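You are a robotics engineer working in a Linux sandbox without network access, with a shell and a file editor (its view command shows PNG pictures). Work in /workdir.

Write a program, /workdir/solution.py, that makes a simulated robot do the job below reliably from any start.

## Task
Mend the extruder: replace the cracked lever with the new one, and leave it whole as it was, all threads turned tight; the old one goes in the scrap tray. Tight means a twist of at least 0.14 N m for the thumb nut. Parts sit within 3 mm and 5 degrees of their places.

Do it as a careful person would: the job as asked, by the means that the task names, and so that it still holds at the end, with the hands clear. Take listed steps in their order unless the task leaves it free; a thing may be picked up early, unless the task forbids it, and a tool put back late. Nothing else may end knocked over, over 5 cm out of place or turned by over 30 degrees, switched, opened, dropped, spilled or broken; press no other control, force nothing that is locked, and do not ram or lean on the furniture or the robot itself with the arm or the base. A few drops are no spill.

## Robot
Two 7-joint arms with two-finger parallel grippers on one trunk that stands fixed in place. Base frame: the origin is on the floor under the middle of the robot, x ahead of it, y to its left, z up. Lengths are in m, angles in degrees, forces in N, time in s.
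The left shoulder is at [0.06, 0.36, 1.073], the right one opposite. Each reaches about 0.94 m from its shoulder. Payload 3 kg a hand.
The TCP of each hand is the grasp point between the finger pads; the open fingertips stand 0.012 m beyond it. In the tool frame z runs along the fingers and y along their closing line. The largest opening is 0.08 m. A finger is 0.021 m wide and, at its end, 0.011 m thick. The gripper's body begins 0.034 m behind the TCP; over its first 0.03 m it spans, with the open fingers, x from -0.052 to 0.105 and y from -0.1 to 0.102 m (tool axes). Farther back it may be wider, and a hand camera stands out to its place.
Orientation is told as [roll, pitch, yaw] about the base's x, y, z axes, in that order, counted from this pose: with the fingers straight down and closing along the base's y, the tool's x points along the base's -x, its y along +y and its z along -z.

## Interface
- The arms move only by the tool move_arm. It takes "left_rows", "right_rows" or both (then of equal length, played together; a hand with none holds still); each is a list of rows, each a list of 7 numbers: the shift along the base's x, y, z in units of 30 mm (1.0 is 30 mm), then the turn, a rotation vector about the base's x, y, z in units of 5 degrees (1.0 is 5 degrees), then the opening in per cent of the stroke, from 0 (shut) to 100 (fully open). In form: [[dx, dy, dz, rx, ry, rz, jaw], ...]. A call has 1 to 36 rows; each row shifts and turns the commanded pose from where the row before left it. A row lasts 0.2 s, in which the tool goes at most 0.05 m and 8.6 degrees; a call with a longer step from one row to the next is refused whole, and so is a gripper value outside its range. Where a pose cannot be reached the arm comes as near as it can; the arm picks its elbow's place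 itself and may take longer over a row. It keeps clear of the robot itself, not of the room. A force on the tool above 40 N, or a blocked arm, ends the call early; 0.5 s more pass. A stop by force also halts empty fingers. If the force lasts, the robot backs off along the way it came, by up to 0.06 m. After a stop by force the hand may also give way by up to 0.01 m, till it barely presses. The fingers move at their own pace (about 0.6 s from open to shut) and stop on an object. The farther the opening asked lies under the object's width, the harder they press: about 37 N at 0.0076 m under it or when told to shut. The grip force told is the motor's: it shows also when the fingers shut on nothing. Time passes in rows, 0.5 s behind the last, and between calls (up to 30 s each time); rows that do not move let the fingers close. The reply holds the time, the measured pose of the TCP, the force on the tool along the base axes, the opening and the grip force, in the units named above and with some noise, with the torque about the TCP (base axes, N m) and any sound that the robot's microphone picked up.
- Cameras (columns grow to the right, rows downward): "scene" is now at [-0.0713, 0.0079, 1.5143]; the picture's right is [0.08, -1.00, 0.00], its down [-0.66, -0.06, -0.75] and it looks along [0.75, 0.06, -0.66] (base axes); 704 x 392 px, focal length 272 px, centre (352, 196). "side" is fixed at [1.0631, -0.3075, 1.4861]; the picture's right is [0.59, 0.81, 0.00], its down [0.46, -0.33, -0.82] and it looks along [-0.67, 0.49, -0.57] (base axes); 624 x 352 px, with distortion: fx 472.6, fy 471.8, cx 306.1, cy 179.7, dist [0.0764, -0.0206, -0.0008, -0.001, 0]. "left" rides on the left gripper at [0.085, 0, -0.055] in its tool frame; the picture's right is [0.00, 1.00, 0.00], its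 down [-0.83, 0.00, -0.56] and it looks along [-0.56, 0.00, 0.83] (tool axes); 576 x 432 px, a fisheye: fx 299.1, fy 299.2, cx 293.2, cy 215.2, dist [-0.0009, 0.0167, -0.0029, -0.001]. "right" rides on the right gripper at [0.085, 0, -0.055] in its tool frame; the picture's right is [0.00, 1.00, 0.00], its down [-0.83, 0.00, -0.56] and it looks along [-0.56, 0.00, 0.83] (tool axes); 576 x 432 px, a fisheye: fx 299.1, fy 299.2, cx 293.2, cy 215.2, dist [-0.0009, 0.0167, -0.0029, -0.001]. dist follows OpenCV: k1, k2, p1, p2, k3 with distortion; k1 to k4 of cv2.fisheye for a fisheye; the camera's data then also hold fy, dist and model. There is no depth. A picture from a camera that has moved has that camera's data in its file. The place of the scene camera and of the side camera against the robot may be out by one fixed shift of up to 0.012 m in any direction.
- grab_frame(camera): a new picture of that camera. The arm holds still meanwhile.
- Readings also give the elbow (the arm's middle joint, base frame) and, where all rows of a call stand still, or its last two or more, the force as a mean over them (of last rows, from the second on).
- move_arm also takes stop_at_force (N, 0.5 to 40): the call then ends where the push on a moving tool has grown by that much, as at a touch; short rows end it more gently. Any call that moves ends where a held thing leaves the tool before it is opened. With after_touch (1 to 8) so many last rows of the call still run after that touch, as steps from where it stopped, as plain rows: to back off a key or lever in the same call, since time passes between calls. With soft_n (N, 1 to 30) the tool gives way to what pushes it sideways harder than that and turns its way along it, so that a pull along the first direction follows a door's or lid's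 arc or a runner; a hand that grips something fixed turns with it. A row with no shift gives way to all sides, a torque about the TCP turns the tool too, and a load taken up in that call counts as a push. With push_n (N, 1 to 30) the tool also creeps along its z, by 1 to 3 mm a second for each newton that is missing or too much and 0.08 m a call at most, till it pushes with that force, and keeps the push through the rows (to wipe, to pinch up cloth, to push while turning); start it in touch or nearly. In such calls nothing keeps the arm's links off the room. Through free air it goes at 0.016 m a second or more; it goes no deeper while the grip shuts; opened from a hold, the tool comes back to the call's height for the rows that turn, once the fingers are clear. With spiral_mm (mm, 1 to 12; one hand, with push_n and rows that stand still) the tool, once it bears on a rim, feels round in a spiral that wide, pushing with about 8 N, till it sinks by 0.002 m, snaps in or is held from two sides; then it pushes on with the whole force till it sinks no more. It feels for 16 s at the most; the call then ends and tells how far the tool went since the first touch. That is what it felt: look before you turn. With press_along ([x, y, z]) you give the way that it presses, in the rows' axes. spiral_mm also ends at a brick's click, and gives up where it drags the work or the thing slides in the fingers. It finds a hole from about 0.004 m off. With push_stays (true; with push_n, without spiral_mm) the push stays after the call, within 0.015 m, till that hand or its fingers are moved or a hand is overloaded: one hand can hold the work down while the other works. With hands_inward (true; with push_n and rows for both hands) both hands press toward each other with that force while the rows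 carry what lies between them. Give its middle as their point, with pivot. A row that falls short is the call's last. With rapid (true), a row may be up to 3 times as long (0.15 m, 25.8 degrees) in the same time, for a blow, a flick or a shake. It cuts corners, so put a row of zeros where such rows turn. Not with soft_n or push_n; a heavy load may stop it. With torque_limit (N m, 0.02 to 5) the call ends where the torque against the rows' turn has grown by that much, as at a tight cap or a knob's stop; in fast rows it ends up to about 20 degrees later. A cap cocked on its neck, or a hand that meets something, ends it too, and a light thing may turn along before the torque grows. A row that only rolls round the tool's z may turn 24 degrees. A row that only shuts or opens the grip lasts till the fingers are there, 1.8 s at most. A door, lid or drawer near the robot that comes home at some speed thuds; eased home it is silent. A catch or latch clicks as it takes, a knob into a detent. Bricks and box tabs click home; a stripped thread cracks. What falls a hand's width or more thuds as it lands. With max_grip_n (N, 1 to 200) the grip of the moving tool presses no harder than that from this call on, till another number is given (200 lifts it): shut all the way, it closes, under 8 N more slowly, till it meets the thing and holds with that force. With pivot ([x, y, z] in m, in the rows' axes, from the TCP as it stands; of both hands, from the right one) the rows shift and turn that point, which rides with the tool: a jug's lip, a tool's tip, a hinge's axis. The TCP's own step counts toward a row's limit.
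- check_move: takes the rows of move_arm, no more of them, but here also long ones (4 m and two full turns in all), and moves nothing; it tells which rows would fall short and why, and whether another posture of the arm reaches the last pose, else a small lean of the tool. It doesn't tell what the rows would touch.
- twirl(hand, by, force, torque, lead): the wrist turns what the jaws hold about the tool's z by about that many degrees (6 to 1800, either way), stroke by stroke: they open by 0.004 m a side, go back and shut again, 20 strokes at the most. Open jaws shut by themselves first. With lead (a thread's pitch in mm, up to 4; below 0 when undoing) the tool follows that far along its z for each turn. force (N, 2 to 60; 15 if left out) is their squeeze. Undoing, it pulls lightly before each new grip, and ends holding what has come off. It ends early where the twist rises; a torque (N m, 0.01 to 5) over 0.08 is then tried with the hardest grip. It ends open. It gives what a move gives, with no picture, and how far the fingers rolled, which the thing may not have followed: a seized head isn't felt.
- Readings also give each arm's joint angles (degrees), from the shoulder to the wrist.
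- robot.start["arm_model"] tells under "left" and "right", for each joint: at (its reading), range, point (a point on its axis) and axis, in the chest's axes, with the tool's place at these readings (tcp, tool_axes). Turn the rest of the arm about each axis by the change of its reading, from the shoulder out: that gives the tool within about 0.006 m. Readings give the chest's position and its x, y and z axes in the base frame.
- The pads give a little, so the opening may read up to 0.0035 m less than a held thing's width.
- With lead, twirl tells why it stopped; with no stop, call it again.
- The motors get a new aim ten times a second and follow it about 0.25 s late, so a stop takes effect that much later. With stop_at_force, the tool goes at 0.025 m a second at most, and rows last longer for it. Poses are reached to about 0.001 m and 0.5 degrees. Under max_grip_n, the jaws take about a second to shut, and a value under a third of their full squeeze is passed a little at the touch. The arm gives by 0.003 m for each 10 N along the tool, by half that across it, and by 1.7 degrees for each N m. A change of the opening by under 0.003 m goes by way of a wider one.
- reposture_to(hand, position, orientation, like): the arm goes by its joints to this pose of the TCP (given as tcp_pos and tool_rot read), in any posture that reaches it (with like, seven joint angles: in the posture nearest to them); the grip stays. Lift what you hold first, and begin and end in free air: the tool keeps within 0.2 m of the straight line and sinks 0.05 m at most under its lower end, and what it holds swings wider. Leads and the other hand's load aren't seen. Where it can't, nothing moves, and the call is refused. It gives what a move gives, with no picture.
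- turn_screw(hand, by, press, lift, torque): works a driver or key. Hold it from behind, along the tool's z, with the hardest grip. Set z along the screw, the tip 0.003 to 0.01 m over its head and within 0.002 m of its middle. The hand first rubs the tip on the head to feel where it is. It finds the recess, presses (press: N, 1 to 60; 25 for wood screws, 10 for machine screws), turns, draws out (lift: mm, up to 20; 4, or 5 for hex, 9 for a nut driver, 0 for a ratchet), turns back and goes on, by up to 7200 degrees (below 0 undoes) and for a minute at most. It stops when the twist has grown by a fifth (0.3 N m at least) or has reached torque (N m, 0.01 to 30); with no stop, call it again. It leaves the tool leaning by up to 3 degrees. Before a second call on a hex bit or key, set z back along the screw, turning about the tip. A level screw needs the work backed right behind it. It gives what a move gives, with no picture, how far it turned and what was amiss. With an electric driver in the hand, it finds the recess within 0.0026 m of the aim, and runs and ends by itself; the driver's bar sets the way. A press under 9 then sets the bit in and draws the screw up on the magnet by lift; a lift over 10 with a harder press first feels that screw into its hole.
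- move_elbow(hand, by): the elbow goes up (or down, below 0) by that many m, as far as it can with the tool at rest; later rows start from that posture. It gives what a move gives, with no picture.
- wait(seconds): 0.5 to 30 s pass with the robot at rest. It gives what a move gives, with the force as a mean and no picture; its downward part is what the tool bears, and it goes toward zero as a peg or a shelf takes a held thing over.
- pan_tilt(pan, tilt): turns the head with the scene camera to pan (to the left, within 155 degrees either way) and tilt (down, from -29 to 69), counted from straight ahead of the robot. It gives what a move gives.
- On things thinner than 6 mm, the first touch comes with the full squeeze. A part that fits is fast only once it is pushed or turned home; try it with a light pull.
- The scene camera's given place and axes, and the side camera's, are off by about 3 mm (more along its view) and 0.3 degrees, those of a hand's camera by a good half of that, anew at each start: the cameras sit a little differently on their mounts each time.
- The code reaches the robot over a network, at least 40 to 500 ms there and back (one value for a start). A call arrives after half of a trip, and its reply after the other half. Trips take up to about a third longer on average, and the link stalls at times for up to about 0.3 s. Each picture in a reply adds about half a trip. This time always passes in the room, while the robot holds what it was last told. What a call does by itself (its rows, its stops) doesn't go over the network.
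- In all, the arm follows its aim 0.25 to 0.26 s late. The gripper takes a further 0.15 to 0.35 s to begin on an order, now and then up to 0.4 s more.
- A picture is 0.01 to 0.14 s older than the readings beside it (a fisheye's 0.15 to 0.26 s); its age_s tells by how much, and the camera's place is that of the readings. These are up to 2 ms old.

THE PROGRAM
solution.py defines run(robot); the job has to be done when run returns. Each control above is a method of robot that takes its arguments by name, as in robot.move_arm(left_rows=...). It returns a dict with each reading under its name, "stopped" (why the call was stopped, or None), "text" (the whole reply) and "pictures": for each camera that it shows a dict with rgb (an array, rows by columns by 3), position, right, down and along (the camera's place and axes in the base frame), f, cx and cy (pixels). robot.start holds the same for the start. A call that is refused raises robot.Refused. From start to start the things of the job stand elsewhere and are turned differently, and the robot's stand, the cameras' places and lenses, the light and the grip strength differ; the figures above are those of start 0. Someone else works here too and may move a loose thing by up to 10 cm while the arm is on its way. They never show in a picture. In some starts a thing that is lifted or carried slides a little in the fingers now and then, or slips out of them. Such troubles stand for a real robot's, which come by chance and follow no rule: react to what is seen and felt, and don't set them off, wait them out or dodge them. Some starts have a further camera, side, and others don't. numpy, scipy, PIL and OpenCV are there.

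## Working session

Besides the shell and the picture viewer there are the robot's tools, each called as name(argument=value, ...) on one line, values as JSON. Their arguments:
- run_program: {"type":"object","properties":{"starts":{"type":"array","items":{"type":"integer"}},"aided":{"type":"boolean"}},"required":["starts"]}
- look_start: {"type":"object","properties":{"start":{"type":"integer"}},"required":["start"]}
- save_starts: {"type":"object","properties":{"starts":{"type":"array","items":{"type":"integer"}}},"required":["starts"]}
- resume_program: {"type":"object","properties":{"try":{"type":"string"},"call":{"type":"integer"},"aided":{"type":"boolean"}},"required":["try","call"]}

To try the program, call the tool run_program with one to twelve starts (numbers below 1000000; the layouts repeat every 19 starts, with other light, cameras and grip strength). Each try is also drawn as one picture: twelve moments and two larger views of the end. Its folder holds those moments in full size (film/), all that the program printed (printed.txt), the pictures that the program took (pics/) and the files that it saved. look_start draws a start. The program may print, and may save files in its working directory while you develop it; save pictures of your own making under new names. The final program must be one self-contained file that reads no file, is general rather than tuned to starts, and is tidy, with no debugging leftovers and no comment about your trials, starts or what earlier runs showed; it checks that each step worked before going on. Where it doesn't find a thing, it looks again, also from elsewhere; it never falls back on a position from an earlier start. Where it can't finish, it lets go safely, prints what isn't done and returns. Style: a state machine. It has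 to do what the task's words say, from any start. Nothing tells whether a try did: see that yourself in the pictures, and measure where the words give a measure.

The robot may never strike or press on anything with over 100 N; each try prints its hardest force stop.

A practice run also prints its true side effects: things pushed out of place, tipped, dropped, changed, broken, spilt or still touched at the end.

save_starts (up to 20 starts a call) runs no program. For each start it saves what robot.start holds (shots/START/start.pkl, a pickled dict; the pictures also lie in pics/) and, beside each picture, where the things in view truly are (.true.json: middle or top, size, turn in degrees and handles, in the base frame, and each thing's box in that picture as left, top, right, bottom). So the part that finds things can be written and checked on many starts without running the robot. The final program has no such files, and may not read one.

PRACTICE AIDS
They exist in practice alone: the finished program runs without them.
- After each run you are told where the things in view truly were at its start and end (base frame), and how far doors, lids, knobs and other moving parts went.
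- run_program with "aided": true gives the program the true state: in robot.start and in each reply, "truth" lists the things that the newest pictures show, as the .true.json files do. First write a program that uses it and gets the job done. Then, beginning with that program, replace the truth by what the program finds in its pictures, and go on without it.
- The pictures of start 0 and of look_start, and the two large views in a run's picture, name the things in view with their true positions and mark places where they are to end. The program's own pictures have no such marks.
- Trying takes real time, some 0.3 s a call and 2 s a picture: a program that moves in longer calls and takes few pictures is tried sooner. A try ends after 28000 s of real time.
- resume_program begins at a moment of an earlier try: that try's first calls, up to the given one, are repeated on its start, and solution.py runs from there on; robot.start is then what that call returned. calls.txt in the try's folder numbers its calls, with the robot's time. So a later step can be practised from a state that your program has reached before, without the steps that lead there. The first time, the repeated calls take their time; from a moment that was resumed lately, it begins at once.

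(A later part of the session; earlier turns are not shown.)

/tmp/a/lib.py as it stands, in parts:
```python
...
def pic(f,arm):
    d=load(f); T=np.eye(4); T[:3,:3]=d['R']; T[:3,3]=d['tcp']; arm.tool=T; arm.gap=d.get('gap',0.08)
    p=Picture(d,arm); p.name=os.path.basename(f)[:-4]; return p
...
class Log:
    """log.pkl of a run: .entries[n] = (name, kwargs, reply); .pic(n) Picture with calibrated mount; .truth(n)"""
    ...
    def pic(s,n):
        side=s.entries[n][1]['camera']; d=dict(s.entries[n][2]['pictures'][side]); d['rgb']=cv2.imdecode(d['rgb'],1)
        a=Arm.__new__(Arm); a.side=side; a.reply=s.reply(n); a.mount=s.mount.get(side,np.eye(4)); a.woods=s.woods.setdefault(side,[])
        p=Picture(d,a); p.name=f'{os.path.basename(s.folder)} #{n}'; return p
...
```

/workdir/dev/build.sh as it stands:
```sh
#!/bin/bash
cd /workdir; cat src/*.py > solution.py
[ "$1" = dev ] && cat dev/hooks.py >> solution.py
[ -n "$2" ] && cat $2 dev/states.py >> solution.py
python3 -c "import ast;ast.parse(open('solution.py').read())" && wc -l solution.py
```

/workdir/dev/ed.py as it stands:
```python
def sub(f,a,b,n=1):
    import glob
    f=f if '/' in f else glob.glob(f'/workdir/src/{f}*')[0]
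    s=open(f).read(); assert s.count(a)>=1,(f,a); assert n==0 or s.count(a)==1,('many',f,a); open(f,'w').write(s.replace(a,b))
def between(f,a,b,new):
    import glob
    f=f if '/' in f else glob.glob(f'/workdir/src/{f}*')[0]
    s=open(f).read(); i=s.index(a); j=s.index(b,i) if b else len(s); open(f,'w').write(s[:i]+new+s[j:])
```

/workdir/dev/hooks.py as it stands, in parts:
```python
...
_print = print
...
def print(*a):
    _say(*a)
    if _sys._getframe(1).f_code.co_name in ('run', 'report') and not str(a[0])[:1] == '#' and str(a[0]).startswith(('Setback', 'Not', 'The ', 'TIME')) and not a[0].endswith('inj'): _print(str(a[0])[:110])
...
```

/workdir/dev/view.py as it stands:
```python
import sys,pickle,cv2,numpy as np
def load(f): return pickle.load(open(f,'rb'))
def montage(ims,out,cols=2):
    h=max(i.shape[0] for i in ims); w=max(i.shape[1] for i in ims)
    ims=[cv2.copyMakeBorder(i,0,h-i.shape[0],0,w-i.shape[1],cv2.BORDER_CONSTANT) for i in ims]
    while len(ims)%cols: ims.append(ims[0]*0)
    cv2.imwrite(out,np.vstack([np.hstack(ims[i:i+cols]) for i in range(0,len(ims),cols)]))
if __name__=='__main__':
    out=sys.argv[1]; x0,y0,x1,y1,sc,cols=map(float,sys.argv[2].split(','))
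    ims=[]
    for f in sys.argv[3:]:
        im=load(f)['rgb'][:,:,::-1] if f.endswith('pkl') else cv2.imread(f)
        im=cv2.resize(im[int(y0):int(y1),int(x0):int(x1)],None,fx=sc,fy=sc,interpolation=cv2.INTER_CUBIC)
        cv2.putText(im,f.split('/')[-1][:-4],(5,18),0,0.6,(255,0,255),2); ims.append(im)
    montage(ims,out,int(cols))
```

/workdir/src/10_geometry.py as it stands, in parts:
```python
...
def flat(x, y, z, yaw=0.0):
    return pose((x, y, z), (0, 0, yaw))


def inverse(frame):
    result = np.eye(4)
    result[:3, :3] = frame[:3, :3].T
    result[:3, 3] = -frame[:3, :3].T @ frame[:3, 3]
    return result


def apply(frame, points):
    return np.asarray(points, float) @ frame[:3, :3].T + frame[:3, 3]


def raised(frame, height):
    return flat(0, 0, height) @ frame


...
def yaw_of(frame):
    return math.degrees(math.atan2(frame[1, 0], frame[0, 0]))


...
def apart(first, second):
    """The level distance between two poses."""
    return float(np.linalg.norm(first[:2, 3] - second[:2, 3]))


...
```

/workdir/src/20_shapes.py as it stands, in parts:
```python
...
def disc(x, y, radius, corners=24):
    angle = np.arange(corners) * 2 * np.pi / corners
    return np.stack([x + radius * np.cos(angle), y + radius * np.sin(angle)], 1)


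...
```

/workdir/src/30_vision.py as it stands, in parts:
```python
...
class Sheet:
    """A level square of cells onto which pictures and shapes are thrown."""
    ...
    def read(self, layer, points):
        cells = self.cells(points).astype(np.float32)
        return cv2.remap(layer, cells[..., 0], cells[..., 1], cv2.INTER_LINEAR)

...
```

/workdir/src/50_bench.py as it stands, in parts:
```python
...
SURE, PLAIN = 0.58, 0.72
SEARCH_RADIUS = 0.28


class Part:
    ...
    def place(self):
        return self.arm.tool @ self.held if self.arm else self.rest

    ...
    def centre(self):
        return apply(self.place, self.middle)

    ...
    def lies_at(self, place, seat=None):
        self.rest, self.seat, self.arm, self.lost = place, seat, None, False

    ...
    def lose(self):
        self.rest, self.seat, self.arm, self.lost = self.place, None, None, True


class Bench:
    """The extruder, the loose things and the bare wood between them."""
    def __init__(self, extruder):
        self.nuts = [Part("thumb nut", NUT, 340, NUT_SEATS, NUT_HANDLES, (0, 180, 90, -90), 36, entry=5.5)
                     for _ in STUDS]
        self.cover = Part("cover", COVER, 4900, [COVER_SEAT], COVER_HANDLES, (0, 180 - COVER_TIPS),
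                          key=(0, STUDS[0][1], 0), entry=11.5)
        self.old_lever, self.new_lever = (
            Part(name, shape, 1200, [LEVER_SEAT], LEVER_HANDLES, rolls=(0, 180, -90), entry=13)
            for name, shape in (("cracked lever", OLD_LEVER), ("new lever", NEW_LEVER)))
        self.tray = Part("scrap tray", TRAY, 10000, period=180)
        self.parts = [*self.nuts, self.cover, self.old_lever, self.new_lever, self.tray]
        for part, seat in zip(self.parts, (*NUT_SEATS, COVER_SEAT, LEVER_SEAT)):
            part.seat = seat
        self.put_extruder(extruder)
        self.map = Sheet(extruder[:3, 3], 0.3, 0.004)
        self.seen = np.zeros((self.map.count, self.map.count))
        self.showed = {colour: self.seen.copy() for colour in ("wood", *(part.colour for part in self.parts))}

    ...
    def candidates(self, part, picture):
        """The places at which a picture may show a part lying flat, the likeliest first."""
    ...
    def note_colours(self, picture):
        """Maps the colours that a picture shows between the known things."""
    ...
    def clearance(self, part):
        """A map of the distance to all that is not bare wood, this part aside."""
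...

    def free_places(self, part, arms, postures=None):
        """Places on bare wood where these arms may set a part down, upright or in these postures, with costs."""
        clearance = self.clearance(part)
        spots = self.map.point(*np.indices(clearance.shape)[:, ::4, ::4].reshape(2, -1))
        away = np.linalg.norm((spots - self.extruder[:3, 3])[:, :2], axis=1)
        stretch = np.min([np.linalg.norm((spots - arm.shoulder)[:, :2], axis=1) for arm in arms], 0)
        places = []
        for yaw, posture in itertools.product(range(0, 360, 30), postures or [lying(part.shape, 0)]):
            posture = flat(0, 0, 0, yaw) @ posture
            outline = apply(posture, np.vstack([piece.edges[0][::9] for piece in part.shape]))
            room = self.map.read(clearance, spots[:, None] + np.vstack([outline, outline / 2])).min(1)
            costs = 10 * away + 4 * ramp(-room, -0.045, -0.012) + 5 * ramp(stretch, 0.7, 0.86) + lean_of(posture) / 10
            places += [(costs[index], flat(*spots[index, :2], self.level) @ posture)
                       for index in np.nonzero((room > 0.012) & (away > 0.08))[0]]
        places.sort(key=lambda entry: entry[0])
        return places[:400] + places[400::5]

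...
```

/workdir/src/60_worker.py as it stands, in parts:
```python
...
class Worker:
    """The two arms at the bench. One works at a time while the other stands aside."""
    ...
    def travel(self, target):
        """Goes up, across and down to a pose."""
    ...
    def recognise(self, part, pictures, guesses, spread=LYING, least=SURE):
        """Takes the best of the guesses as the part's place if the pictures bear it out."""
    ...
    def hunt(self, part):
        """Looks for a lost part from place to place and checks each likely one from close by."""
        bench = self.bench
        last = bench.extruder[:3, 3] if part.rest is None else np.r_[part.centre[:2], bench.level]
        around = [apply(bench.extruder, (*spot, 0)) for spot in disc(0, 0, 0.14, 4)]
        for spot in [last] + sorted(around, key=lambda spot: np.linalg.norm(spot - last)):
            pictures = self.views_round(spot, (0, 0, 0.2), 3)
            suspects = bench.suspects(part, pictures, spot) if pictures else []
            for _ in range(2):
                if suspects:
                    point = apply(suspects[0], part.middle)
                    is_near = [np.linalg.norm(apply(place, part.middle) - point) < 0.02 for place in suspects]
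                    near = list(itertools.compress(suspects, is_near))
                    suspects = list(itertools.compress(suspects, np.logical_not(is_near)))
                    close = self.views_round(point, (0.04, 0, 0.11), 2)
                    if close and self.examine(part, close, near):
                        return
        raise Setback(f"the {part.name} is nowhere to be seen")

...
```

View /workdir/v/a.png

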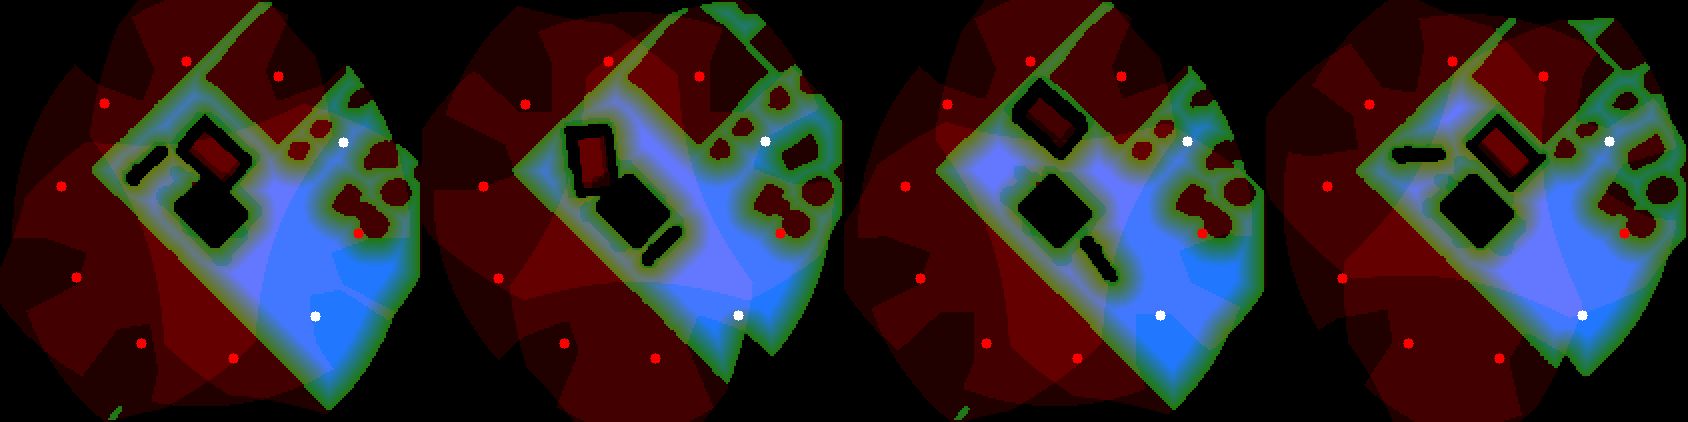

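```bash
cd /workdir; python3 - <<'E'
exec(open('dev/ed.py').read())
sub('50','SEARCH_RADIUS = 0.28\n','\n# Things are set down within the first distance of the extruder and looked for within the second.\nWORK_RADIUS, SEARCH_RADIUS = 0.28, 0.42\n')
sub('50','Sheet(extruder[:3, 3], 0.3, 0.004)','Sheet(extruder[:3, 3], SEARCH_RADIUS, 0.004)')
sub('50','''        away = np.linalg.norm((spots - self.extruder[:3, 3])[:, :2], axis=1)
''','''        away = np.linalg.norm((spots - self.extruder[:3, 3])[:, :2], axis=1)
        spots, away = spots[(away > 0.08) & (away < WORK_RADIUS)], away[(away > 0.08) & (away < WORK_RADIUS)]
''')
sub('50','''                       for index in np.nonzero((room > 0.012) & (away > 0.08))[0]]''','''                       for index in np.nonzero(room > 0.012)[0]]''')
sub('50','''    def free_places(self, part, arms, postures=None):''','''    def search_spots(self, part):
        """Where to look for a lost part: where it was, round the extruder, then farther out over open wood."""
        last = self.extruder[:3, 3] if part.rest is None else np.r_[part.centre[:2], self.level]
        inner, outer = (apply(self.extruder, np.c_[disc(0, 0, radius, count), np.zeros(count)])
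                        for radius, count in ((0.14, 4), (0.3, 10)))
        outer = outer[self.map.read(self.clearance(part), outer[None])[0] > 0.03]
        return [last, *sorted(inner, key=lambda spot: np.linalg.norm(spot - last)), *outer]

    def free_places(self, part, arms, postures=None):''')
sub('60','''        last = bench.extruder[:3, 3] if part.rest is None else np.r_[part.centre[:2], bench.level]
        around = [apply(bench.extruder, (*spot, 0)) for spot in disc(0, 0, 0.14, 4)]
        for spot in [last] + sorted(around, key=lambda spot: np.linalg.norm(spot - last)):
''','''        for spot in bench.search_spots(part):
''')
E
cat > dev/t37.py <<'E'
exec(open('dev/lib.py').read())
import time
for run in sys.argv[1:]:
    L=Log(run); b=Bench(L.E); w=Worker.__new__(Worker); w.bench=b
    P=[L.pic(k) for k in L.frames[5:8]]; t=time.process_time(); o=run
    for part in b.parts:
        if part.lost:
            gs=[place for p in P for place in b.candidates(part,p)[:2]]
            ok=w.recognise(part,P,gs)
            o+=f' | {part.name} {ok} {part.centre*1000 if ok else 0} far {sum(apart(g,b.extruder)>0.28 for g in gs)}/{len(gs)}'
    for p in P: b.note_colours(p)
    print(o,f'{time.process_time()-t:.1f}s', len(b.search_spots(b.nuts[0])), len(b.free_places(b.nuts[0],[type("A",(),{"shoulder":np.array([0.06,0.36,1.07])})])),flush=True)
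E
python3 dev/t37.py 035_start{88,89,90,91,92,93} > /tmp/a.txt & python3 dev/t37.py 035_start{94,95,96,97,98,99} > /tmp/b.txt; wait; cat /tmp/a.txt /tmp/b.txt
```

```text
035_start88 | new lever True [648.948  71.918 905.555] far 0/6 | scrap tray True [ 550.82  -196.699  909.926] far 0/4 6.0s 7 1070
035_start89 | new lever True [686.632 145.998 906.167] far 0/6 | scrap tray True [ 698.005 -107.815  910.326] far 0/6 5.7s 7 1091
035_start90 | new lever True [670.235 125.009 906.469] far 0/6 | scrap tray True [ 613.938 -138.23   911.009] far 0/6 5.8s 7 1078
035_start91 | new lever True [504.787  36.879 906.431] far 0/4 | scrap tray True [651.311 -17.123 910.633] far 0/6 4.8s 7 1061
035_start92 | new lever True [566.381 -71.831 906.25 ] far 0/4 | scrap tray True [ 676.281 -122.848  910.477] far 0/6 4.4s 7 1055
035_start93 | new lever True [529.007 -20.984 905.971] far 0/6 | scrap tray True [ 598.453 -165.962  910.086] far 0/6 5.7s 7 1084
035_start94 | new lever True [446.458   4.652 906.041] far 0/6 | scrap tray True [575.492 -87.247 910.158] far 0/5 6.7s 7 1080
035_start95 | new lever True [525.389 -15.62  906.509] far 0/4 | scrap tray True [616.007 -59.887 911.184] far 0/6 4.8s 7 1089
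035_start96 | new lever True [548.375  -1.157 906.666] far 0/6 | scrap tray True [ 667.799 -102.547  911.009] far 0/5 5.4s 7 1122
035_start97 | new lever True [718.27   44.58  906.365] far 0/6 | scrap tray True [ 623.119 -217.571  910.452] far 0/5 6.3s 7 1026
035_start98 | new lever True [468.05  -39.101 905.463] far 0/6 | scrap tray True [ 549.581 -118.839  909.973] far 0/6 5.5s 7 1079
035_start99 | new lever True [536.285 -64.823 905.791] far 0/6 | scrap tray True [ 660.258 -169.857  910.185] far 0/6 5.7s 7 1094
```

```bash
cd /workdir; cat > dev/far.py <<'E'

# ===== practice-only: leaves the first nut far out and forgets where =====
_put, _done = Worker.put, []
def _far(self, part, place):
    if _done or part not in self.bench.nuts: return _put(self, part, place)
    _done.append(1)
    far = flat(*apply(self.bench.extruder, (-0.29, -0.03, 0))[:2], place[2, 3], yaw_of(place))
    self.travel(raised(far, 0.025) @ inverse(part.held)); _put(self, part, far)
    part.lies_at(self.bench.extruder @ flat(-0.07, 0, 0)); part.lose(); _print('FAR', self.arm.robot.n)
Worker.put = _far
_hunt = Worker.hunt
def _hunt_once(self, part):
    _hunt(self, part); _print('found', self.arm.robot.n, part.centre)
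Worker.hunt = _hunt_once
MOST_SETBACKS = 2
E
dev/build.sh dev dev/far.py
```

```text
2218 solution.py
```

run_program(starts=[63], aided=true)

```text
start 63: the program ran to its end; ended at 707 s after 388 calls; force stops 0; side effects: none; picture: runs/037_start63/film.png
truly, at the start (base frame, m): new lever middle [0.467, -0.15, 0.906], turned -44.0 degrees; extruder cover middle [0.595, -0.058, 0.975], turned -135.0 degrees; drive gear middle [0.593, -0.055, 0.96], turned -135.0 degrees; thumb nut middle [0.605, -0.025, 0.979], turned -135.0 degrees; thumb nut middle [0.563, -0.068, 0.979], turned -135.0 degrees; cracked lever middle [0.592, -0.08, 0.96], turned -135.0 degrees; scrap tray top [0.602, -0.165, 0.904], turned -138.0 degrees; glass cleaner bottle trigger middle [0.807, -0.523, 1.08], turned to -0.0 degrees (shut 0.0, open 20.0); scrap tray middle [0.602, -0.165, 0.911], turned -138.0 degrees; cleaning cloth middle [0.725, -0.332, 0.901]; printed cube middle [0.76, -0.173, 0.91], turned 13.0 degrees; glass cleaner bottle middle [0.82, -0.495, 1.012], turned 65.0 degrees; printed cube middle [0.803, -0.216, 0.91], turned 50.0 degrees; printed knob middle [0.866, -0.265, 0.913], turned 87.0 degrees; sanding block middle [0.827, -0.148, 0.915], turned -55.0 degrees; printed bracket middle [0.866, -0.081, 0.92], turned -61.0 degrees
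truly, at the end (base frame, m): new lever middle [0.592, -0.08, 0.96], turned -135.0 degrees; extruder cover middle [0.595, -0.058, 0.975], turned -135.0 degrees; drive gear middle [0.593, -0.055, 0.96], turned -135.0 degrees; thumb nut middle [0.605, -0.025, 0.979], turned -53.0 degrees; thumb nut middle [0.563, -0.068, 0.979], turned -19.0 degrees; cracked lever middle [0.601, -0.164, 0.91], turned -138.0 degrees; scrap tray top [0.602, -0.165, 0.904], turned -138.0 degrees
truly, parts that move: glass cleaner bottle trigger turns from 0 (shut) to 20 (open) degrees: -0 at the start, -0 to -0 on the way, -0 at the end
Setback (undo the thumb nuts): row 10 steps farther than a row can; nothing moved
found 105 [ 0.72 -0.11  0.91]
Setback (refit the cover): stopped in row 12 (right hand): the held thing left the tool; the commanded pose is
found 251 [0.72 0.   0.91]
The extruder is mended.
```

```bash
cd /workdir; grep -B3 -A2 "REFUSED" runs/037_start63/trace.txt | cut -c1-220; sed -i 's/^MOST_SETBACKS = 2/MOST_SETBACKS = 2\ndef _stop(self): raise _Cap()\nJob.scrap_old_lever = _stop/' dev/far.py; sed -i 's/def _stop(self): raise _Cap()/def _halt(self): raise _Cap()/; s/Job.scrap_old_lever = _stop/Job.scrap_old_lever = _halt/' dev/far.py; dev/build.sh dev dev/far.py
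```

```text
   fit check_hold<hover<carry_out grey q 0.87 e 0.9 at [ 716.24 -108.92  931.38] yaw 120.1 lean 0.2 moved [-0.83  0.1   0.18  0.    0.11  0.01]
#76 133.1 R go<rise<travel n3 d[ 0.    0.   85.08] r0 | [ 715.6 -106.9 1023.9] [-0.2, -0.1, 120.1] F[-0.6, 0.2, -0.1] T0.0 g19.0/36 j3 24 j7 -92
#77 135.0 R go<travel<_far n6 d[-31.03 207.53   1.18] r-0 | [ 686.3  100.3 1027.8] [-0.2, -0.1, 120.0] F[-0.9, 0.5, 1.1] T0.0 g19.0/36 j3 24 j7 -78
#78 REFUSED move_arm go<travel<_far row 10 steps farther than a row can; nothing moved
Setback (undo the thumb nuts): row 10 steps farther than a row can; nothing moved
Recover
2220 solution.py
```

run_program(starts=[91], aided=true)

```text
start 91: the program ran to its end; ended at 297 s after 175 calls; force stops 0; side effects: none; picture: runs/038_start91/film.png
truly, at the start (base frame, m): new lever middle [0.506, 0.037, 0.906], turned -80.0 degrees; extruder cover middle [0.631, 0.119, 0.975], turned -135.0 degrees; thumb nut middle [0.641, 0.151, 0.979], turned -135.0 degrees; thumb nut middle [0.598, 0.109, 0.979], turned -135.0 degrees; cracked lever middle [0.627, 0.097, 0.96], turned -135.0 degrees; scrap tray top [0.652, -0.017, 0.904], turned -2.0 degrees; scrap tray middle [0.652, -0.017, 0.911], turned -2.0 degrees
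truly, at the end (base frame, m): new lever middle [0.506, 0.037, 0.906], turned -80.0 degrees; extruder cover middle [0.755, 0.272, 0.908], turned -60.0 degrees; drive gear middle [0.628, 0.122, 0.96], turned -135.0 degrees; thumb nut middle [0.814, 0.345, 0.906], turned 162.0 degrees; thumb nut middle [0.691, 0.225, 0.906], turned 162.0 degrees; cracked lever middle [0.627, 0.097, 0.96], turned -135.0 degrees; scrap tray top [0.652, -0.017, 0.904], turned -2.0 degrees; printed bracket middle [0.902, 0.095, 0.92], turned -61.0 degrees; printed gear middle [0.951, 0.145, 0.904], turned -135.0 degrees; sanding block middle [0.863, 0.028, 0.915], turned -55.0 degrees; printed cube middle [0.795, 0.004, 0.91], turned 13.0 degrees; plywood coaster middle [1.039, 0.204, 0.909], turned -133.0 degrees; plywood coaster middle [1.039, 0.205, 0.903], turned -139.0 degrees; printed gear middle [0.993, 0.081, 0.904], turned -98.0 degrees; scrap tray middle [0.652, -0.017, 0.911], turned -2.0 degrees; printed cube middle [0.838, -0.039, 0.91], turned 50.0 degrees
FAR 85
found 104 [0.81 0.35 0.91]
TIME CAP
```

```bash
cd /workdir; cat src/20_shapes.py; sed -n 1,230p src/30_vision.py
```

```text
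# ---------------------------------------------------------------------------
# Shapes: every thing is a few upright convex prisms (measures in mm)
# ---------------------------------------------------------------------------

def disc(x, y, radius, corners=24):
    angle = np.arange(corners) * 2 * np.pi / corners
    return np.stack([x + radius * np.cos(angle), y + radius * np.sin(angle)], 1)


def box(x0, x1, y0, y1, radius=0.0):
    """Points whose hull is a rectangle with rounded corners."""
    return np.vstack([disc(x, y, radius, 16) for x in (x0 + radius, x1 - radius) for y in (y0 + radius, y1 - radius)])


class Solid:
    """One convex piece. Only pieces with a colour are fitted to pictures."""

    colour = None

    def __init__(self, corners):
        self.corners = np.array(corners, float) * MM
        planes = np.unique(ConvexHull(self.corners).equations.round(6), axis=0)
        self.normals, self.offsets = planes[:, :3], -planes[:, 3]

    def entry(self, eyes, rays, margin=0.0):
        """How far each ray goes before it enters the piece, grown by a margin."""
        slope = rays @ self.normals.T
        slope[slope == 0] = 1e-12
        length = (self.offsets + margin - eyes @ self.normals.T) / slope
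        near = np.where(slope < 0, length, 0).max(1)
        far = np.where(slope > 0, length, np.inf).min(1)
        return np.where(near < far, near, np.inf)

    def distance(self, points):
        """A lower bound of each point's distance, below zero inside."""
        return (points @ self.normals.T - self.offsets).max(1)

    def room_to(self, other, offset):
        """A lower bound of the distance to another piece, whose pose in this one's axes is given."""
        return max((apply(frame, second.corners) @ first.normals.T - first.offsets).min(0).max()
                   for first, second, frame in ((self, other, offset), (other, self, inverse(offset))))


class Prism(Solid):
    """An upright piece. A rib shows by its shaded walls.

    Round holes are given by middle and radius. The top face and its holes are smaller by `inset`.
    """

    def __init__(self, outline, z0, z1, colour=None, holes=(), inset=0.0, is_rib=False):
        outline = np.array(outline, float)
        outline = outline[cv2.convexHull(outline.astype(np.float32), returnPoints=False)[:, 0]]
        super().__init__([(x, y, z) for x, y in outline for z in (z0, z1)])
        self.outline, self.z0, self.z1, self.inset = outline * MM, z0 * MM, z1 * MM, inset * MM
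        self.colour, self.holes, self.is_rib = colour, np.array(holes, float).reshape(-1, 3) * MM, is_rib
        self.edges = self._sample_edges()

    def _sample_edges(self):
        """Points on the edges, each with the normals of its two faces."""
        samples, sides = [], np.roll(self.outline, -1, 0) - self.outline
        walls = unit(np.c_[sides[:, 1], -sides[:, 0], np.zeros(len(sides))])
        count = max(1, round((self.z1 - self.z0) / (2 * MM)))
        heights = self.z0 + (np.arange(count) + 0.5) / count * (self.z1 - self.z0)
        for index, (corner, side) in enumerate(zip(self.outline, sides)):
            count = max(1, round(np.linalg.norm(side) / (2 * MM)))
            for share in (np.arange(count) + 0.5) / count:
                x, y = corner + share * side
                samples.append(((x, y, self.z1) - self.inset * walls[index], UP, walls[index]))
                samples.append(((x, y, self.z0), -UP, walls[index]))
            samples += [((*corner, z), walls[index - 1], walls[index]) for z in heights]
        return np.array(samples).transpose(1, 0, 2)

    def shifted(self, x, y, z):
        return Prism(self.outline / MM + (x, y), self.z0 / MM + z, self.z1 / MM + z,
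                     self.colour, self.holes / MM + (x, y, 0), self.inset / MM)

    def rims(self, z):
        """Points round the holes in the end at this height, with the ways into the holes."""
        ring = np.c_[disc(0, 0, 1, 16), np.zeros(16)]
        points = [(x, y, z) + (radius - self.inset * (z > self.z0)) * ring for x, y, radius in self.holes]
        return np.reshape(points, (-1, 3)), np.tile(-ring, (len(self.holes), 1))


def corners_of(shape):
    return np.vstack([piece.corners for piece in shape])


def middle_of(shape):
    corners = corners_of(shape)
    return (corners.min(0) + corners.max(0)) / 2


def standing(shape, turned):
    """The place of a shape, so turned, that touches a level plane over the origin."""
    x, y, _ = apply(turned, middle_of(shape))
    return flat(-x, -y, -apply(turned, corners_of(shape))[:, 2].min()) @ turned


def lying(shape, roll):
    return standing(shape, pose(turn=(roll, 0, 0)))


# The extruder's origin lies on the bench, under the middle of the cover.
STUDS = ((-30, -16), (30, -16))
PIVOT = (-20, 15)
NUT_SEATS = [(*stud, 73) for stud in STUDS]
COVER_SEAT = (0, 0, 67)
LEVER_SEAT = (*PIVOT, 54)
LEAD, THREAD_LENGTH = 0.8 * MM, 3.3 * MM

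# Upside down, the cover lies on its rib and one edge, tipped by this angle.
COVER_TIPS = 16.6

FRAME = [
    Prism(box(-55, 55, -45, 45, 5), 0, 6),
    Prism(box(-30, 30, -26, 26), 6, 48),
    Prism(box(-40, 40, -28, 28, 6), 48.3, 54, "green"),
    Prism(box(-37, -10, -2.5, 5.5), 54, 64, "green"),
    Prism(box(-45, -37, -2.5, 5.5), 55, 63),
    Prism(disc(0, -4, 6), 54, 66),
    Prism(box(17, 26, -8, 8), 54, 65),
    Prism(disc(21.5, 23.5, 2, 8), 54, 66),
    Prism(disc(*PIVOT, 2.5, 8), 54, 66),
    *[Prism(disc(*stud, 5.8), 54, 67, "green") for stud in STUDS],
    *[Prism(disc(*stud, 2.3, 8), 67, 78) for stud in STUDS],
]
COVER = [
    Prism(box(-40, 40, -28, 28, 6), 0, 6, "green", [(0, -4, 7), *[(*stud, 3) for stud in STUDS]]),
    Prism(box(-17.8, 17.8, 8.2, 19.8), 6, 16.8, "green", is_rib=True),
]
NUT = [Prism(disc(0, 0, 10.5, 10), 0, 12, "grey", [(0, 0, 3.05)], inset=0.6)]
NUT_TURNED_OVER = about(middle_of(NUT), (0, 180, 0))
TRAY = [Prism(box(-59.5, 59.5, -37.4, 37.4, 9.2), 4.4, 20.8, "red"), Prism(box(-50, 50, -28, 28), 0, 4)]
TRAY_HALF, TRAY_FLOOR = np.array([60, 37.5]) * MM, 4 * MM
TRAY_WALLS = [Prism(box(*side), 0, 22) for side in (
    (-60, -56, -37, 37), (56, 60, -37, 37), (-60, 60, -37.5, -33.5), (-60, 60, 33.5, 37.5))]


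def lever_shape(colour):
    """Hub with its bore, bar and idler bearing; the origin is on the bore's axis."""
    return [Prism(disc(0, 0, 7.3), 0, 12, colour, [(0, 0, 3.1)]),
            Prism([*disc(78, 0, 5.45), (4, 5.45), (4, -5.45)], 0, 12, colour),
            Prism(disc(21, -5.3, 6.3), 3, 9, "grey")]


OLD_LEVER, NEW_LEVER = lever_shape("yellow"), lever_shape("orange")
EXTRUDER = FRAME + [piece.shifted(*seat) for shape, seat in (
    (COVER, COVER_SEAT), (OLD_LEVER, LEVER_SEAT), (NUT, NUT_SEATS[0]), (NUT, NUT_SEATS[1])) for piece in shape]

# The hand, in the tool's axes: its body, its camera and the wrist.
HAND_BODY = [
    Solid([(side * x, y, z) for side in (1, -1) for x, y, z in (
        (33, -98, -34), (33, 98, -34), (44, -75, -42), (45, 0, -42),
        *[(x, y, z) for z in (-53, -120) for x, y in ((30, -107), (51, -78), (53, 10), (45, 75), (30, 104))])]),
    Prism(box(50, 106, -22, 22), -120, -36),
    Prism(disc(0, 0, 70, 8), -300, -100),
]


@functools.lru_cache(maxsize=None)
def finger_shape(*gaps_mm):
    """The two fingers at an opening, or all the room that they sweep between two."""
    profile = ((0, 12), (0, -9), (8, -34), (27, -34), (27, -22), (13.5, 12))
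    return [Solid([(x, side * (gap / 2 + y), z) for gap in gaps_mm for x in (-10.5, 10.5) for y, z in profile])
            for side in (1, -1)]

# ---------------------------------------------------------------------------
# Pictures
# ---------------------------------------------------------------------------

class Picture:
    """One picture with its camera and the share of each colour at each pixel."""

    def __init__(self, data, arm=None):
        self.data, self.arm = data, arm
        self.rgb = data["rgb"].astype(np.float32)
        self.told = np.eye(4)
        self.told[:3] = np.c_[data["right"], data["down"], data["along"], data["position"]]
        self.told[:3, :3] = Rotation.from_matrix(self.told[:3, :3]).as_matrix()
        self.valid = np.ones(self.rgb.shape[:2], np.float32)
        if arm:
            self.tool, self.fingers = arm.tool, finger_shape(round(arm.gap / MM))
            self.valid, self.body = self._hand_masks()
        self.share = self._colours()

    @property
    def camera(self):
        return self.told @ self.arm.mount if self.arm else self.told

    def _hand_masks(self):
        """The pixels that surely show the room, and some that surely show the gripper's grey body."""
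        rows, columns = np.indices(self.rgb.shape[:2])
        across, down = columns - self.data["cx"], rows - self.data["cy"]
        in_lens, below_rim = np.hypot(across, down) < 305, rows - 410 + 0.00075 * across ** 2
        return (in_lens & (below_rim < 0)).astype(np.float32), (below_rim > 30) & (np.hypot(across, down) < 285)

    def _colours(self):
        """Colours are told against that of the wooden bench."""
        level = np.log(cv2.GaussianBlur(self.rgb, (0, 0), 0.7) + 8)
        red, blue = level[..., 0] - level[..., 1], level[..., 2] - level[..., 1]
        wood = np.array([0.1, -0.26])
        if self.arm:
            wood += np.median(red[self.body]), np.median(blue[self.body])
        for width in (0.2, 0.14):
            near = (np.hypot(red - wood[0], blue - wood[1]) < width) & (level[..., 1] > 4.7) & (self.valid > 0)
            if near.mean() > 0.02:
                wood = np.array([np.median(red[near]), np.median(blue[near])])
        if self.arm:
            self.arm.woods.append(wood)
            wood = np.median(self.arm.woods, 0)
        red, blue = (red - wood[0]).astype(np.float32), (blue - wood[1]).astype(np.float32)
        self.chroma = red, blue
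        return {
            "green": ramp(-red, 0.2, 0.36) * ramp(-blue, -0.12, 0.02),
            "orange": ramp(red, 0.11, 0.21) * ramp(-blue - red / 2, -0.28, -0.19) * ramp(-red, -0.75, -0.6),
            "yellow": ramp(-blue - np.abs(red + 0.02), 0.13, 0.31) * ramp(-np.abs(red), -0.24, -0.14),
            "red": ramp(red, 0.3, 0.48) * ramp(blue, -0.1, 0.03),
            "grey": ramp(blue, 0.06, 0.16) * ramp(-np.abs(red + 0.08), -0.2, -0.12),
            "wood": ramp(-np.abs(red - 0.02), -0.18, -0.12) * ramp(-np.abs(blue + 0.06), -0.24, -0.18),
        }

    def pixels(self, rays):
        """Where rays, given in the camera's axes, fall in the picture."""
        data = self.data
        x, y, z = np.moveaxis(rays, -1, 0)
        k = data.get("dist")
        if data.get("model") == "fisheye":
            radius = np.hypot(x, y) + 1e-12
            angle = np.minimum(np.arctan2(radius, z), 1.4)
            square = angle * angle
            scale = angle * (1 + square * (k[0] + square * (k[1] + square * (k[2] + square * k[3])))) / radius
        else:
            scale = 1 / np.maximum(z, 1e-6)
        return np.stack([data["cx"] + data["f"] * x * scale, data["cy"] + data.get("fy", data["f"]) * y * scale], -1)

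    def sample(self, layer, rays):
        """A layer of the picture along a two-dimensional array of rays."""
        spots = np.clip(self.pixels(rays), -9, 9999).astype(np.float32)
        return cv2.remap(layer, spots[..., 0], spots[..., 1], cv2.INTER_LINEAR)

    def first_hits(self, rays, scene):
        """For rays in the camera's axes: the first piece that each meets, or None."""
        if self.arm:
            scene = scene + [(self.fingers, self.tool)]
        pieces, lengths = [None], [np.full(len(rays), 99.0)]
        for shape, place in scene:
            camera = inverse(place) @ self.camera
            local = rays @ camera[:3, :3].T
            pieces += shape
            lengths += [piece.entry(camera[:3, 3], local) for piece in shape]
        return pieces, np.argmin(lengths, 0)


# ---------------------------------------------------------------------------
# Fitting shapes to the edges in pictures
# ---------------------------------------------------------------------------

PIXEL = 1 / 299.0
EDGE_WEIGHT = 0.5
EDGE_BIAS = 0.15
Edges = collections.namedtuple("Edges", "points planes worth wanted")

# Quality is the share of a shape's edges that lie where they should; evidence is those less the missing ones.
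Fit = collections.namedtuple("Fit", "place quality evidence")
NO_FIT = Fit(None, 0.0, 0.0)


def visible_edges(picture, shape, place, scene):
    """The points on a shape's edges that the picture should show.

    Yields the piece, whether they lie within its outline, the points, their rays
    and the ways across the edge, off the piece's face (both in the camera's axes).
    """
    view = inverse(picture.camera) @ place
    eye = inverse(view)[:3, 3]
    groups = []
    for piece in shape:
        if piece.colour:
            points, first, second = piece.edges
            facing = [((eye - points) * face).sum(1) > 0 for face in (first, second)]
            on_end = facing[0] & (first[:, 2] != 0)
            end_shines = piece.colour == "grey" and on_end.any() and abs(place[2, 2]) > 0.5
            edges = points, np.cross(first, second), np.where(on_end[:, None], second, first + second)
            groups.append((piece, False, *np.array(edges)[:, on_end if end_shines else facing[0] != facing[1]]))
            if piece.is_rib:
                groups.append((piece, True, *np.array(edges)[:, on_end & facing[1] & (first[:, 2] > 0)]))
            if len(piece.holes) and on_end.any():
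                points, inward = piece.rims(points[on_end][0, 2])
                groups.append((piece, True, points, np.cross(UP, inward), inward))
    for piece, is_inner, points, along, outward in filter(lambda group: len(group[2]), groups):
        rays = unit(points - eye)
        across = unit(np.cross(along, rays))
        across *= np.sign((across * outward).sum(1, keepdims=True))
        rays, across = rays @ view[:3, :3].T, across @ view[:3, :3].T
        probes = rays + np.array([-2.5, -0.7, 0.7, 3.5])[:, None, None] * PIXEL * across
        pieces, hits = picture.first_hits(probes.reshape(-1, 3), scene)
        hits = hits.reshape(4, -1)
        alike = np.array([bool(other) and other.colour == piece.colour for other in pieces])[hits]
        own = np.array([other is piece for other in pieces])[hits]
        if is_inner:
            keep = own.all(0)
        elif piece.colour == "grey":
            keep = own[:2].all(0)
        else:
            keep = own[1] & alike[0] & ~alike[2:].any(0)
        if keep.any():
            keep &= picture.sample(picture.valid, probes).min(0) > 0.99
        if keep.any():
            yield piece, is_inner, points[keep], rays[keep], across[keep]


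def measure_edges(picture, shape, place, scene, reach):
    """Looks for each visible edge within `reach` pixels of where it should be.

    Gives the points that were found, for each the normal of the plane of sight
    in which it was seen and its worth, and the worth of all that were looked
    for. Small features are worth nearly as much as long outlines.
    """
    found, planes, worth, wanted = [np.zeros((0, 3))], [np.zeros((0, 3))], [], 0.0
    steps = np.arange(-2 * reach - 6, 2 * reach + 7) / 2
    middle = slice(6, -6)
    for piece, is_inner, points, rays, across in visible_edges(picture, shape, place, scene):
        line = rays[:, None] + steps[:, None] * PIXEL * across[:, None]
        colour = picture.sample(picture.rgb, line)
        slope = np.linalg.norm(np.roll(colour, 1, 1) - np.roll(colour, -1, 1), axis=2)
        share = picture.sample(picture.share[piece.colour], line)
        light = colour.sum(2) + 30

        def inside(values):
            return (values[:, 1:-11] + values[:, 2:-10] + values[:, 3:-9]) / 3

        def outside(values):
            return (values[:, 9:-3] + values[:, 10:-2] + values[:, 11:-1]) / 3

        likely = inside(share) - outside(share)
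        if is_inner or piece.colour == "grey":
            darker = ramp(1 - outside(light) / inside(light), 0.05, 0.3)
            likely = np.maximum(likely, darker * (1 if is_inner else inside(share)))
        peak = (slope[:, middle] >= slope[:, 5:-7]) & (slope[:, middle] > slope[:, 7:-5])
        score = peak * likely * np.sqrt(slope[:, middle]) / (1 + (steps[middle] / (reach + 1)) ** 2)
        best, row = score.argmax(1), np.arange(len(points))
        faintest = np.clip(0.025 * light[row, best + 6], 3, 8)
        good = (likely[row, best] > 0.4) & (slope[row, best + 6] > faintest) & peak[row, best]
        before, top, after = (slope[row, best + 6 + k] for k in (-1, 0, 1))
        shift = steps[best + 6] + 0.25 * (after - before) / np.maximum(2 * top - before - after, 1e-6)
        found.append(points[good])
        planes.append(unit(across - (shift * PIXEL)[:, None] * rays)[good])
        worth += [1 / (len(points) + 15)] * good.sum()
        wanted += len(points) / (len(points) + 15)
    return Edges(np.vstack(found), np.vstack(planes), np.array(worth), wanted)


def misses(view, edges):
    """By how many pixels the points, seen under this view, miss their edges."""
    return (unit(apply(view, edges.points)) * edges.planes).sum(1) / PIXEL


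def judge(place, seen, errors):
    """How well the edges that were looked for bear a place out."""
    found = (np.concatenate([edges.worth for edges in seen]) / (1 + (errors / 1.3) ** 4)).sum()
    wanted = max(sum(edges.wanted for edges in seen), 0.8)
    return Fit(place, found / wanted, 2 * found - wanted)


def best_first(fits, least_quality):
    return sorted((entry for entry in fits if entry.quality > least_quality), key=lambda entry: -entry.evidence)


def settle_values(residuals, values, softness):
    """Robust least squares; the values are scaled so that each has a prior of 0 +- 1."""
    for _ in range(5):
        base = residuals(values)
        slopes = np.array([(residuals(values + 1e-4 * step) - base) / 1e-4 for step in np.eye(len(values))])
        weighted = slopes * (EDGE_WEIGHT / (1 + (base / softness) ** 2))
        values = values - np.linalg.solve(weighted @ slopes.T + np.eye(len(values)), weighted @ base + values)
    return values


def fit(pictures, shape, guess, scene, spread, axes=None, reaches=(8, 4, 2, 2)):
    """Moves a shape onto its edges in the pictures.

    `spread` tells how far off the guess may be: three shifts in mm and three
    turns in degrees, along and about `axes`.
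    """
    if axes is None:
        axes = flat(*apply(guess, middle_of(shape)))
    scale = np.array(spread, float) * ([MM] * 3 + [1] * 3)
    local, cameras = inverse(axes) @ guess, [inverse(picture.camera) for picture in pictures]

    def place_for(values):
        return axes @ pose(*(values[:6] * scale).reshape(2, 3)) @ local

    def residuals(values):
        place = place_for(values)
        errors = [misses(camera @ place, edges) for camera, edges in zip(cameras, seen)]
```

```bash
cd /workdir; dev/build.sh; python3 - <<'E'
import ast,re,collections
s=open('solution.py').read(); t=ast.parse(s)
words=collections.Counter()
for n in ast.walk(t):
    if isinstance(n,ast.Name) and isinstance(n.ctx,ast.Load): words[n.id]+=1
    if isinstance(n,ast.Attribute) and isinstance(n.ctx,ast.Load): words[n.attr]+=1
for n in ast.walk(t):
    if isinstance(n,(ast.FunctionDef,ast.ClassDef)) and not words[n.name] and not n.name.startswith('__'): print('unused def',n.name)
    if isinstance(n,ast.Name) and isinstance(n.ctx,ast.Store) and not words[n.id] and n.id!='_': print('unused name',n.id,n.lineno)
    if isinstance(n,ast.Attribute) and isinstance(n.ctx,ast.Store) and not words[n.attr]: print('unused attr',n.attr,n.lineno)
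for f in ast.walk(t):
    if isinstance(f,ast.FunctionDef):
        loads={n.id for n in ast.walk(f) if isinstance(n,ast.Name) and isinstance(n.ctx,ast.Load)}
        for n in ast.walk(f):
            if isinstance(n,ast.Name) and isinstance(n.ctx,ast.Store) and n.id not in loads and n.id!='_': print('unused local',f.name,n.id)
        for a in f.args.args:
            if a.arg not in loads and a.arg!='self': print('unused arg',f.name,a.arg)
print(max(map(len,s.split('\n'))), re.findall(r'truth|open\(|pickle|trial|start \d',s))
E
```

```text
2080 solution.py
unused def find_extruder
unused def undo_nuts
unused def lift_cover
unused def scrap_old_lever
unused def fit_new_lever
unused def fit_cover
unused def fit_nuts
unused def inspect
unused def recover
unused def withdraw
unused attr chroma 308
unused local note_colours layer
unused local note_colours layer
120 []
```

save_starts(starts=[1003,2517,7741,12345,23456,34567,45678,56789,67890,78901,123456,234567,345678,456789,567890,678901,789012,890123,901234,999983])

```text
shots/1003: start.pkl, pics/000_scene.true.json, pics/000_right.true.json, pics/000_left.true.json, pics/000_side.true.json
shots/2517: start.pkl, pics/000_scene.true.json, pics/000_right.true.json, pics/000_left.true.json, pics/000_side.true.json
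shots/7741: start.pkl, pics/000_scene.true.json, pics/000_right.true.json, pics/000_left.true.json, pics/000_side.true.json
shots/12345: start.pkl, pics/000_scene.true.json, pics/000_right.true.json, pics/000_left.true.json, pics/000_side.true.json
shots/23456: start.pkl, pics/000_scene.true.json, pics/000_right.true.json, pics/000_left.true.json, pics/000_side.true.json
shots/34567: start.pkl, pics/000_scene.true.json, pics/000_right.true.json, pics/000_left.true.json, pics/000_side.true.json
shots/45678: start.pkl, pics/000_scene.true.json, pics/000_right.true.json, pics/000_left.true.json, pics/000_side.true.json
shots/56789: start.pkl, pics/000_scene.true.json, pics/000_right.true.json, pics/000_left.true.json, pics/000_side.true.json
shots/67890: start.pkl, pics/000_scene.true.json, pics/000_right.true.json, pics/000_left.true.json, pics/000_side.true.json
shots/78901: start.pkl, pics/000_scene.true.json, pics/000_right.true.json, pics/000_left.true.json, pics/000_side.true.json
shots/123456: start.pkl, pics/000_scene.true.json, pics/000_right.true.json, pics/000_left.true.json, pics/000_side.true.json
shots/234567: start.pkl, pics/000_scene.true.json, pics/000_right.true.json, pics/000_left.true.json, pics/000_side.true.json
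shots/345678: start.pkl, pics/000_scene.true.json, pics/000_right.true.json, pics/000_left.true.json, pics/000_side.true.json
shots/456789: start.pkl, pics/000_scene.true.json, pics/000_right.true.json, pics/000_left.true.json, pics/000_side.true.json
shots/567890: start.pkl, pics/000_scene.true.json, pics/000_right.true.json, pics/000_left.true.json, pics/000_side.true.json
shots/678901: start.pkl, pics/000_scene.true.json, pics/000_right.true.json, pics/000_left.true.json, pics/000_side.true.json
shots/789012: start.pkl, pics/000_scene.true.json, pics/000_right.true.json, pics/000_left.true.json, pics/000_side.true.json
shots/890123: start.pkl, pics/000_scene.true.json, pics/000_right.true.json, pics/000_left.true.json, pics/000_side.true.json
shots/901234: start.pkl, pics/000_scene.true.json, pics/000_right.true.json, pics/000_left.true.json, pics/000_side.true.json
shots/999983: start.pkl, pics/000_scene.true.json, pics/000_right.true.json, pics/000_left.true.json, pics/000_side.true.json
```

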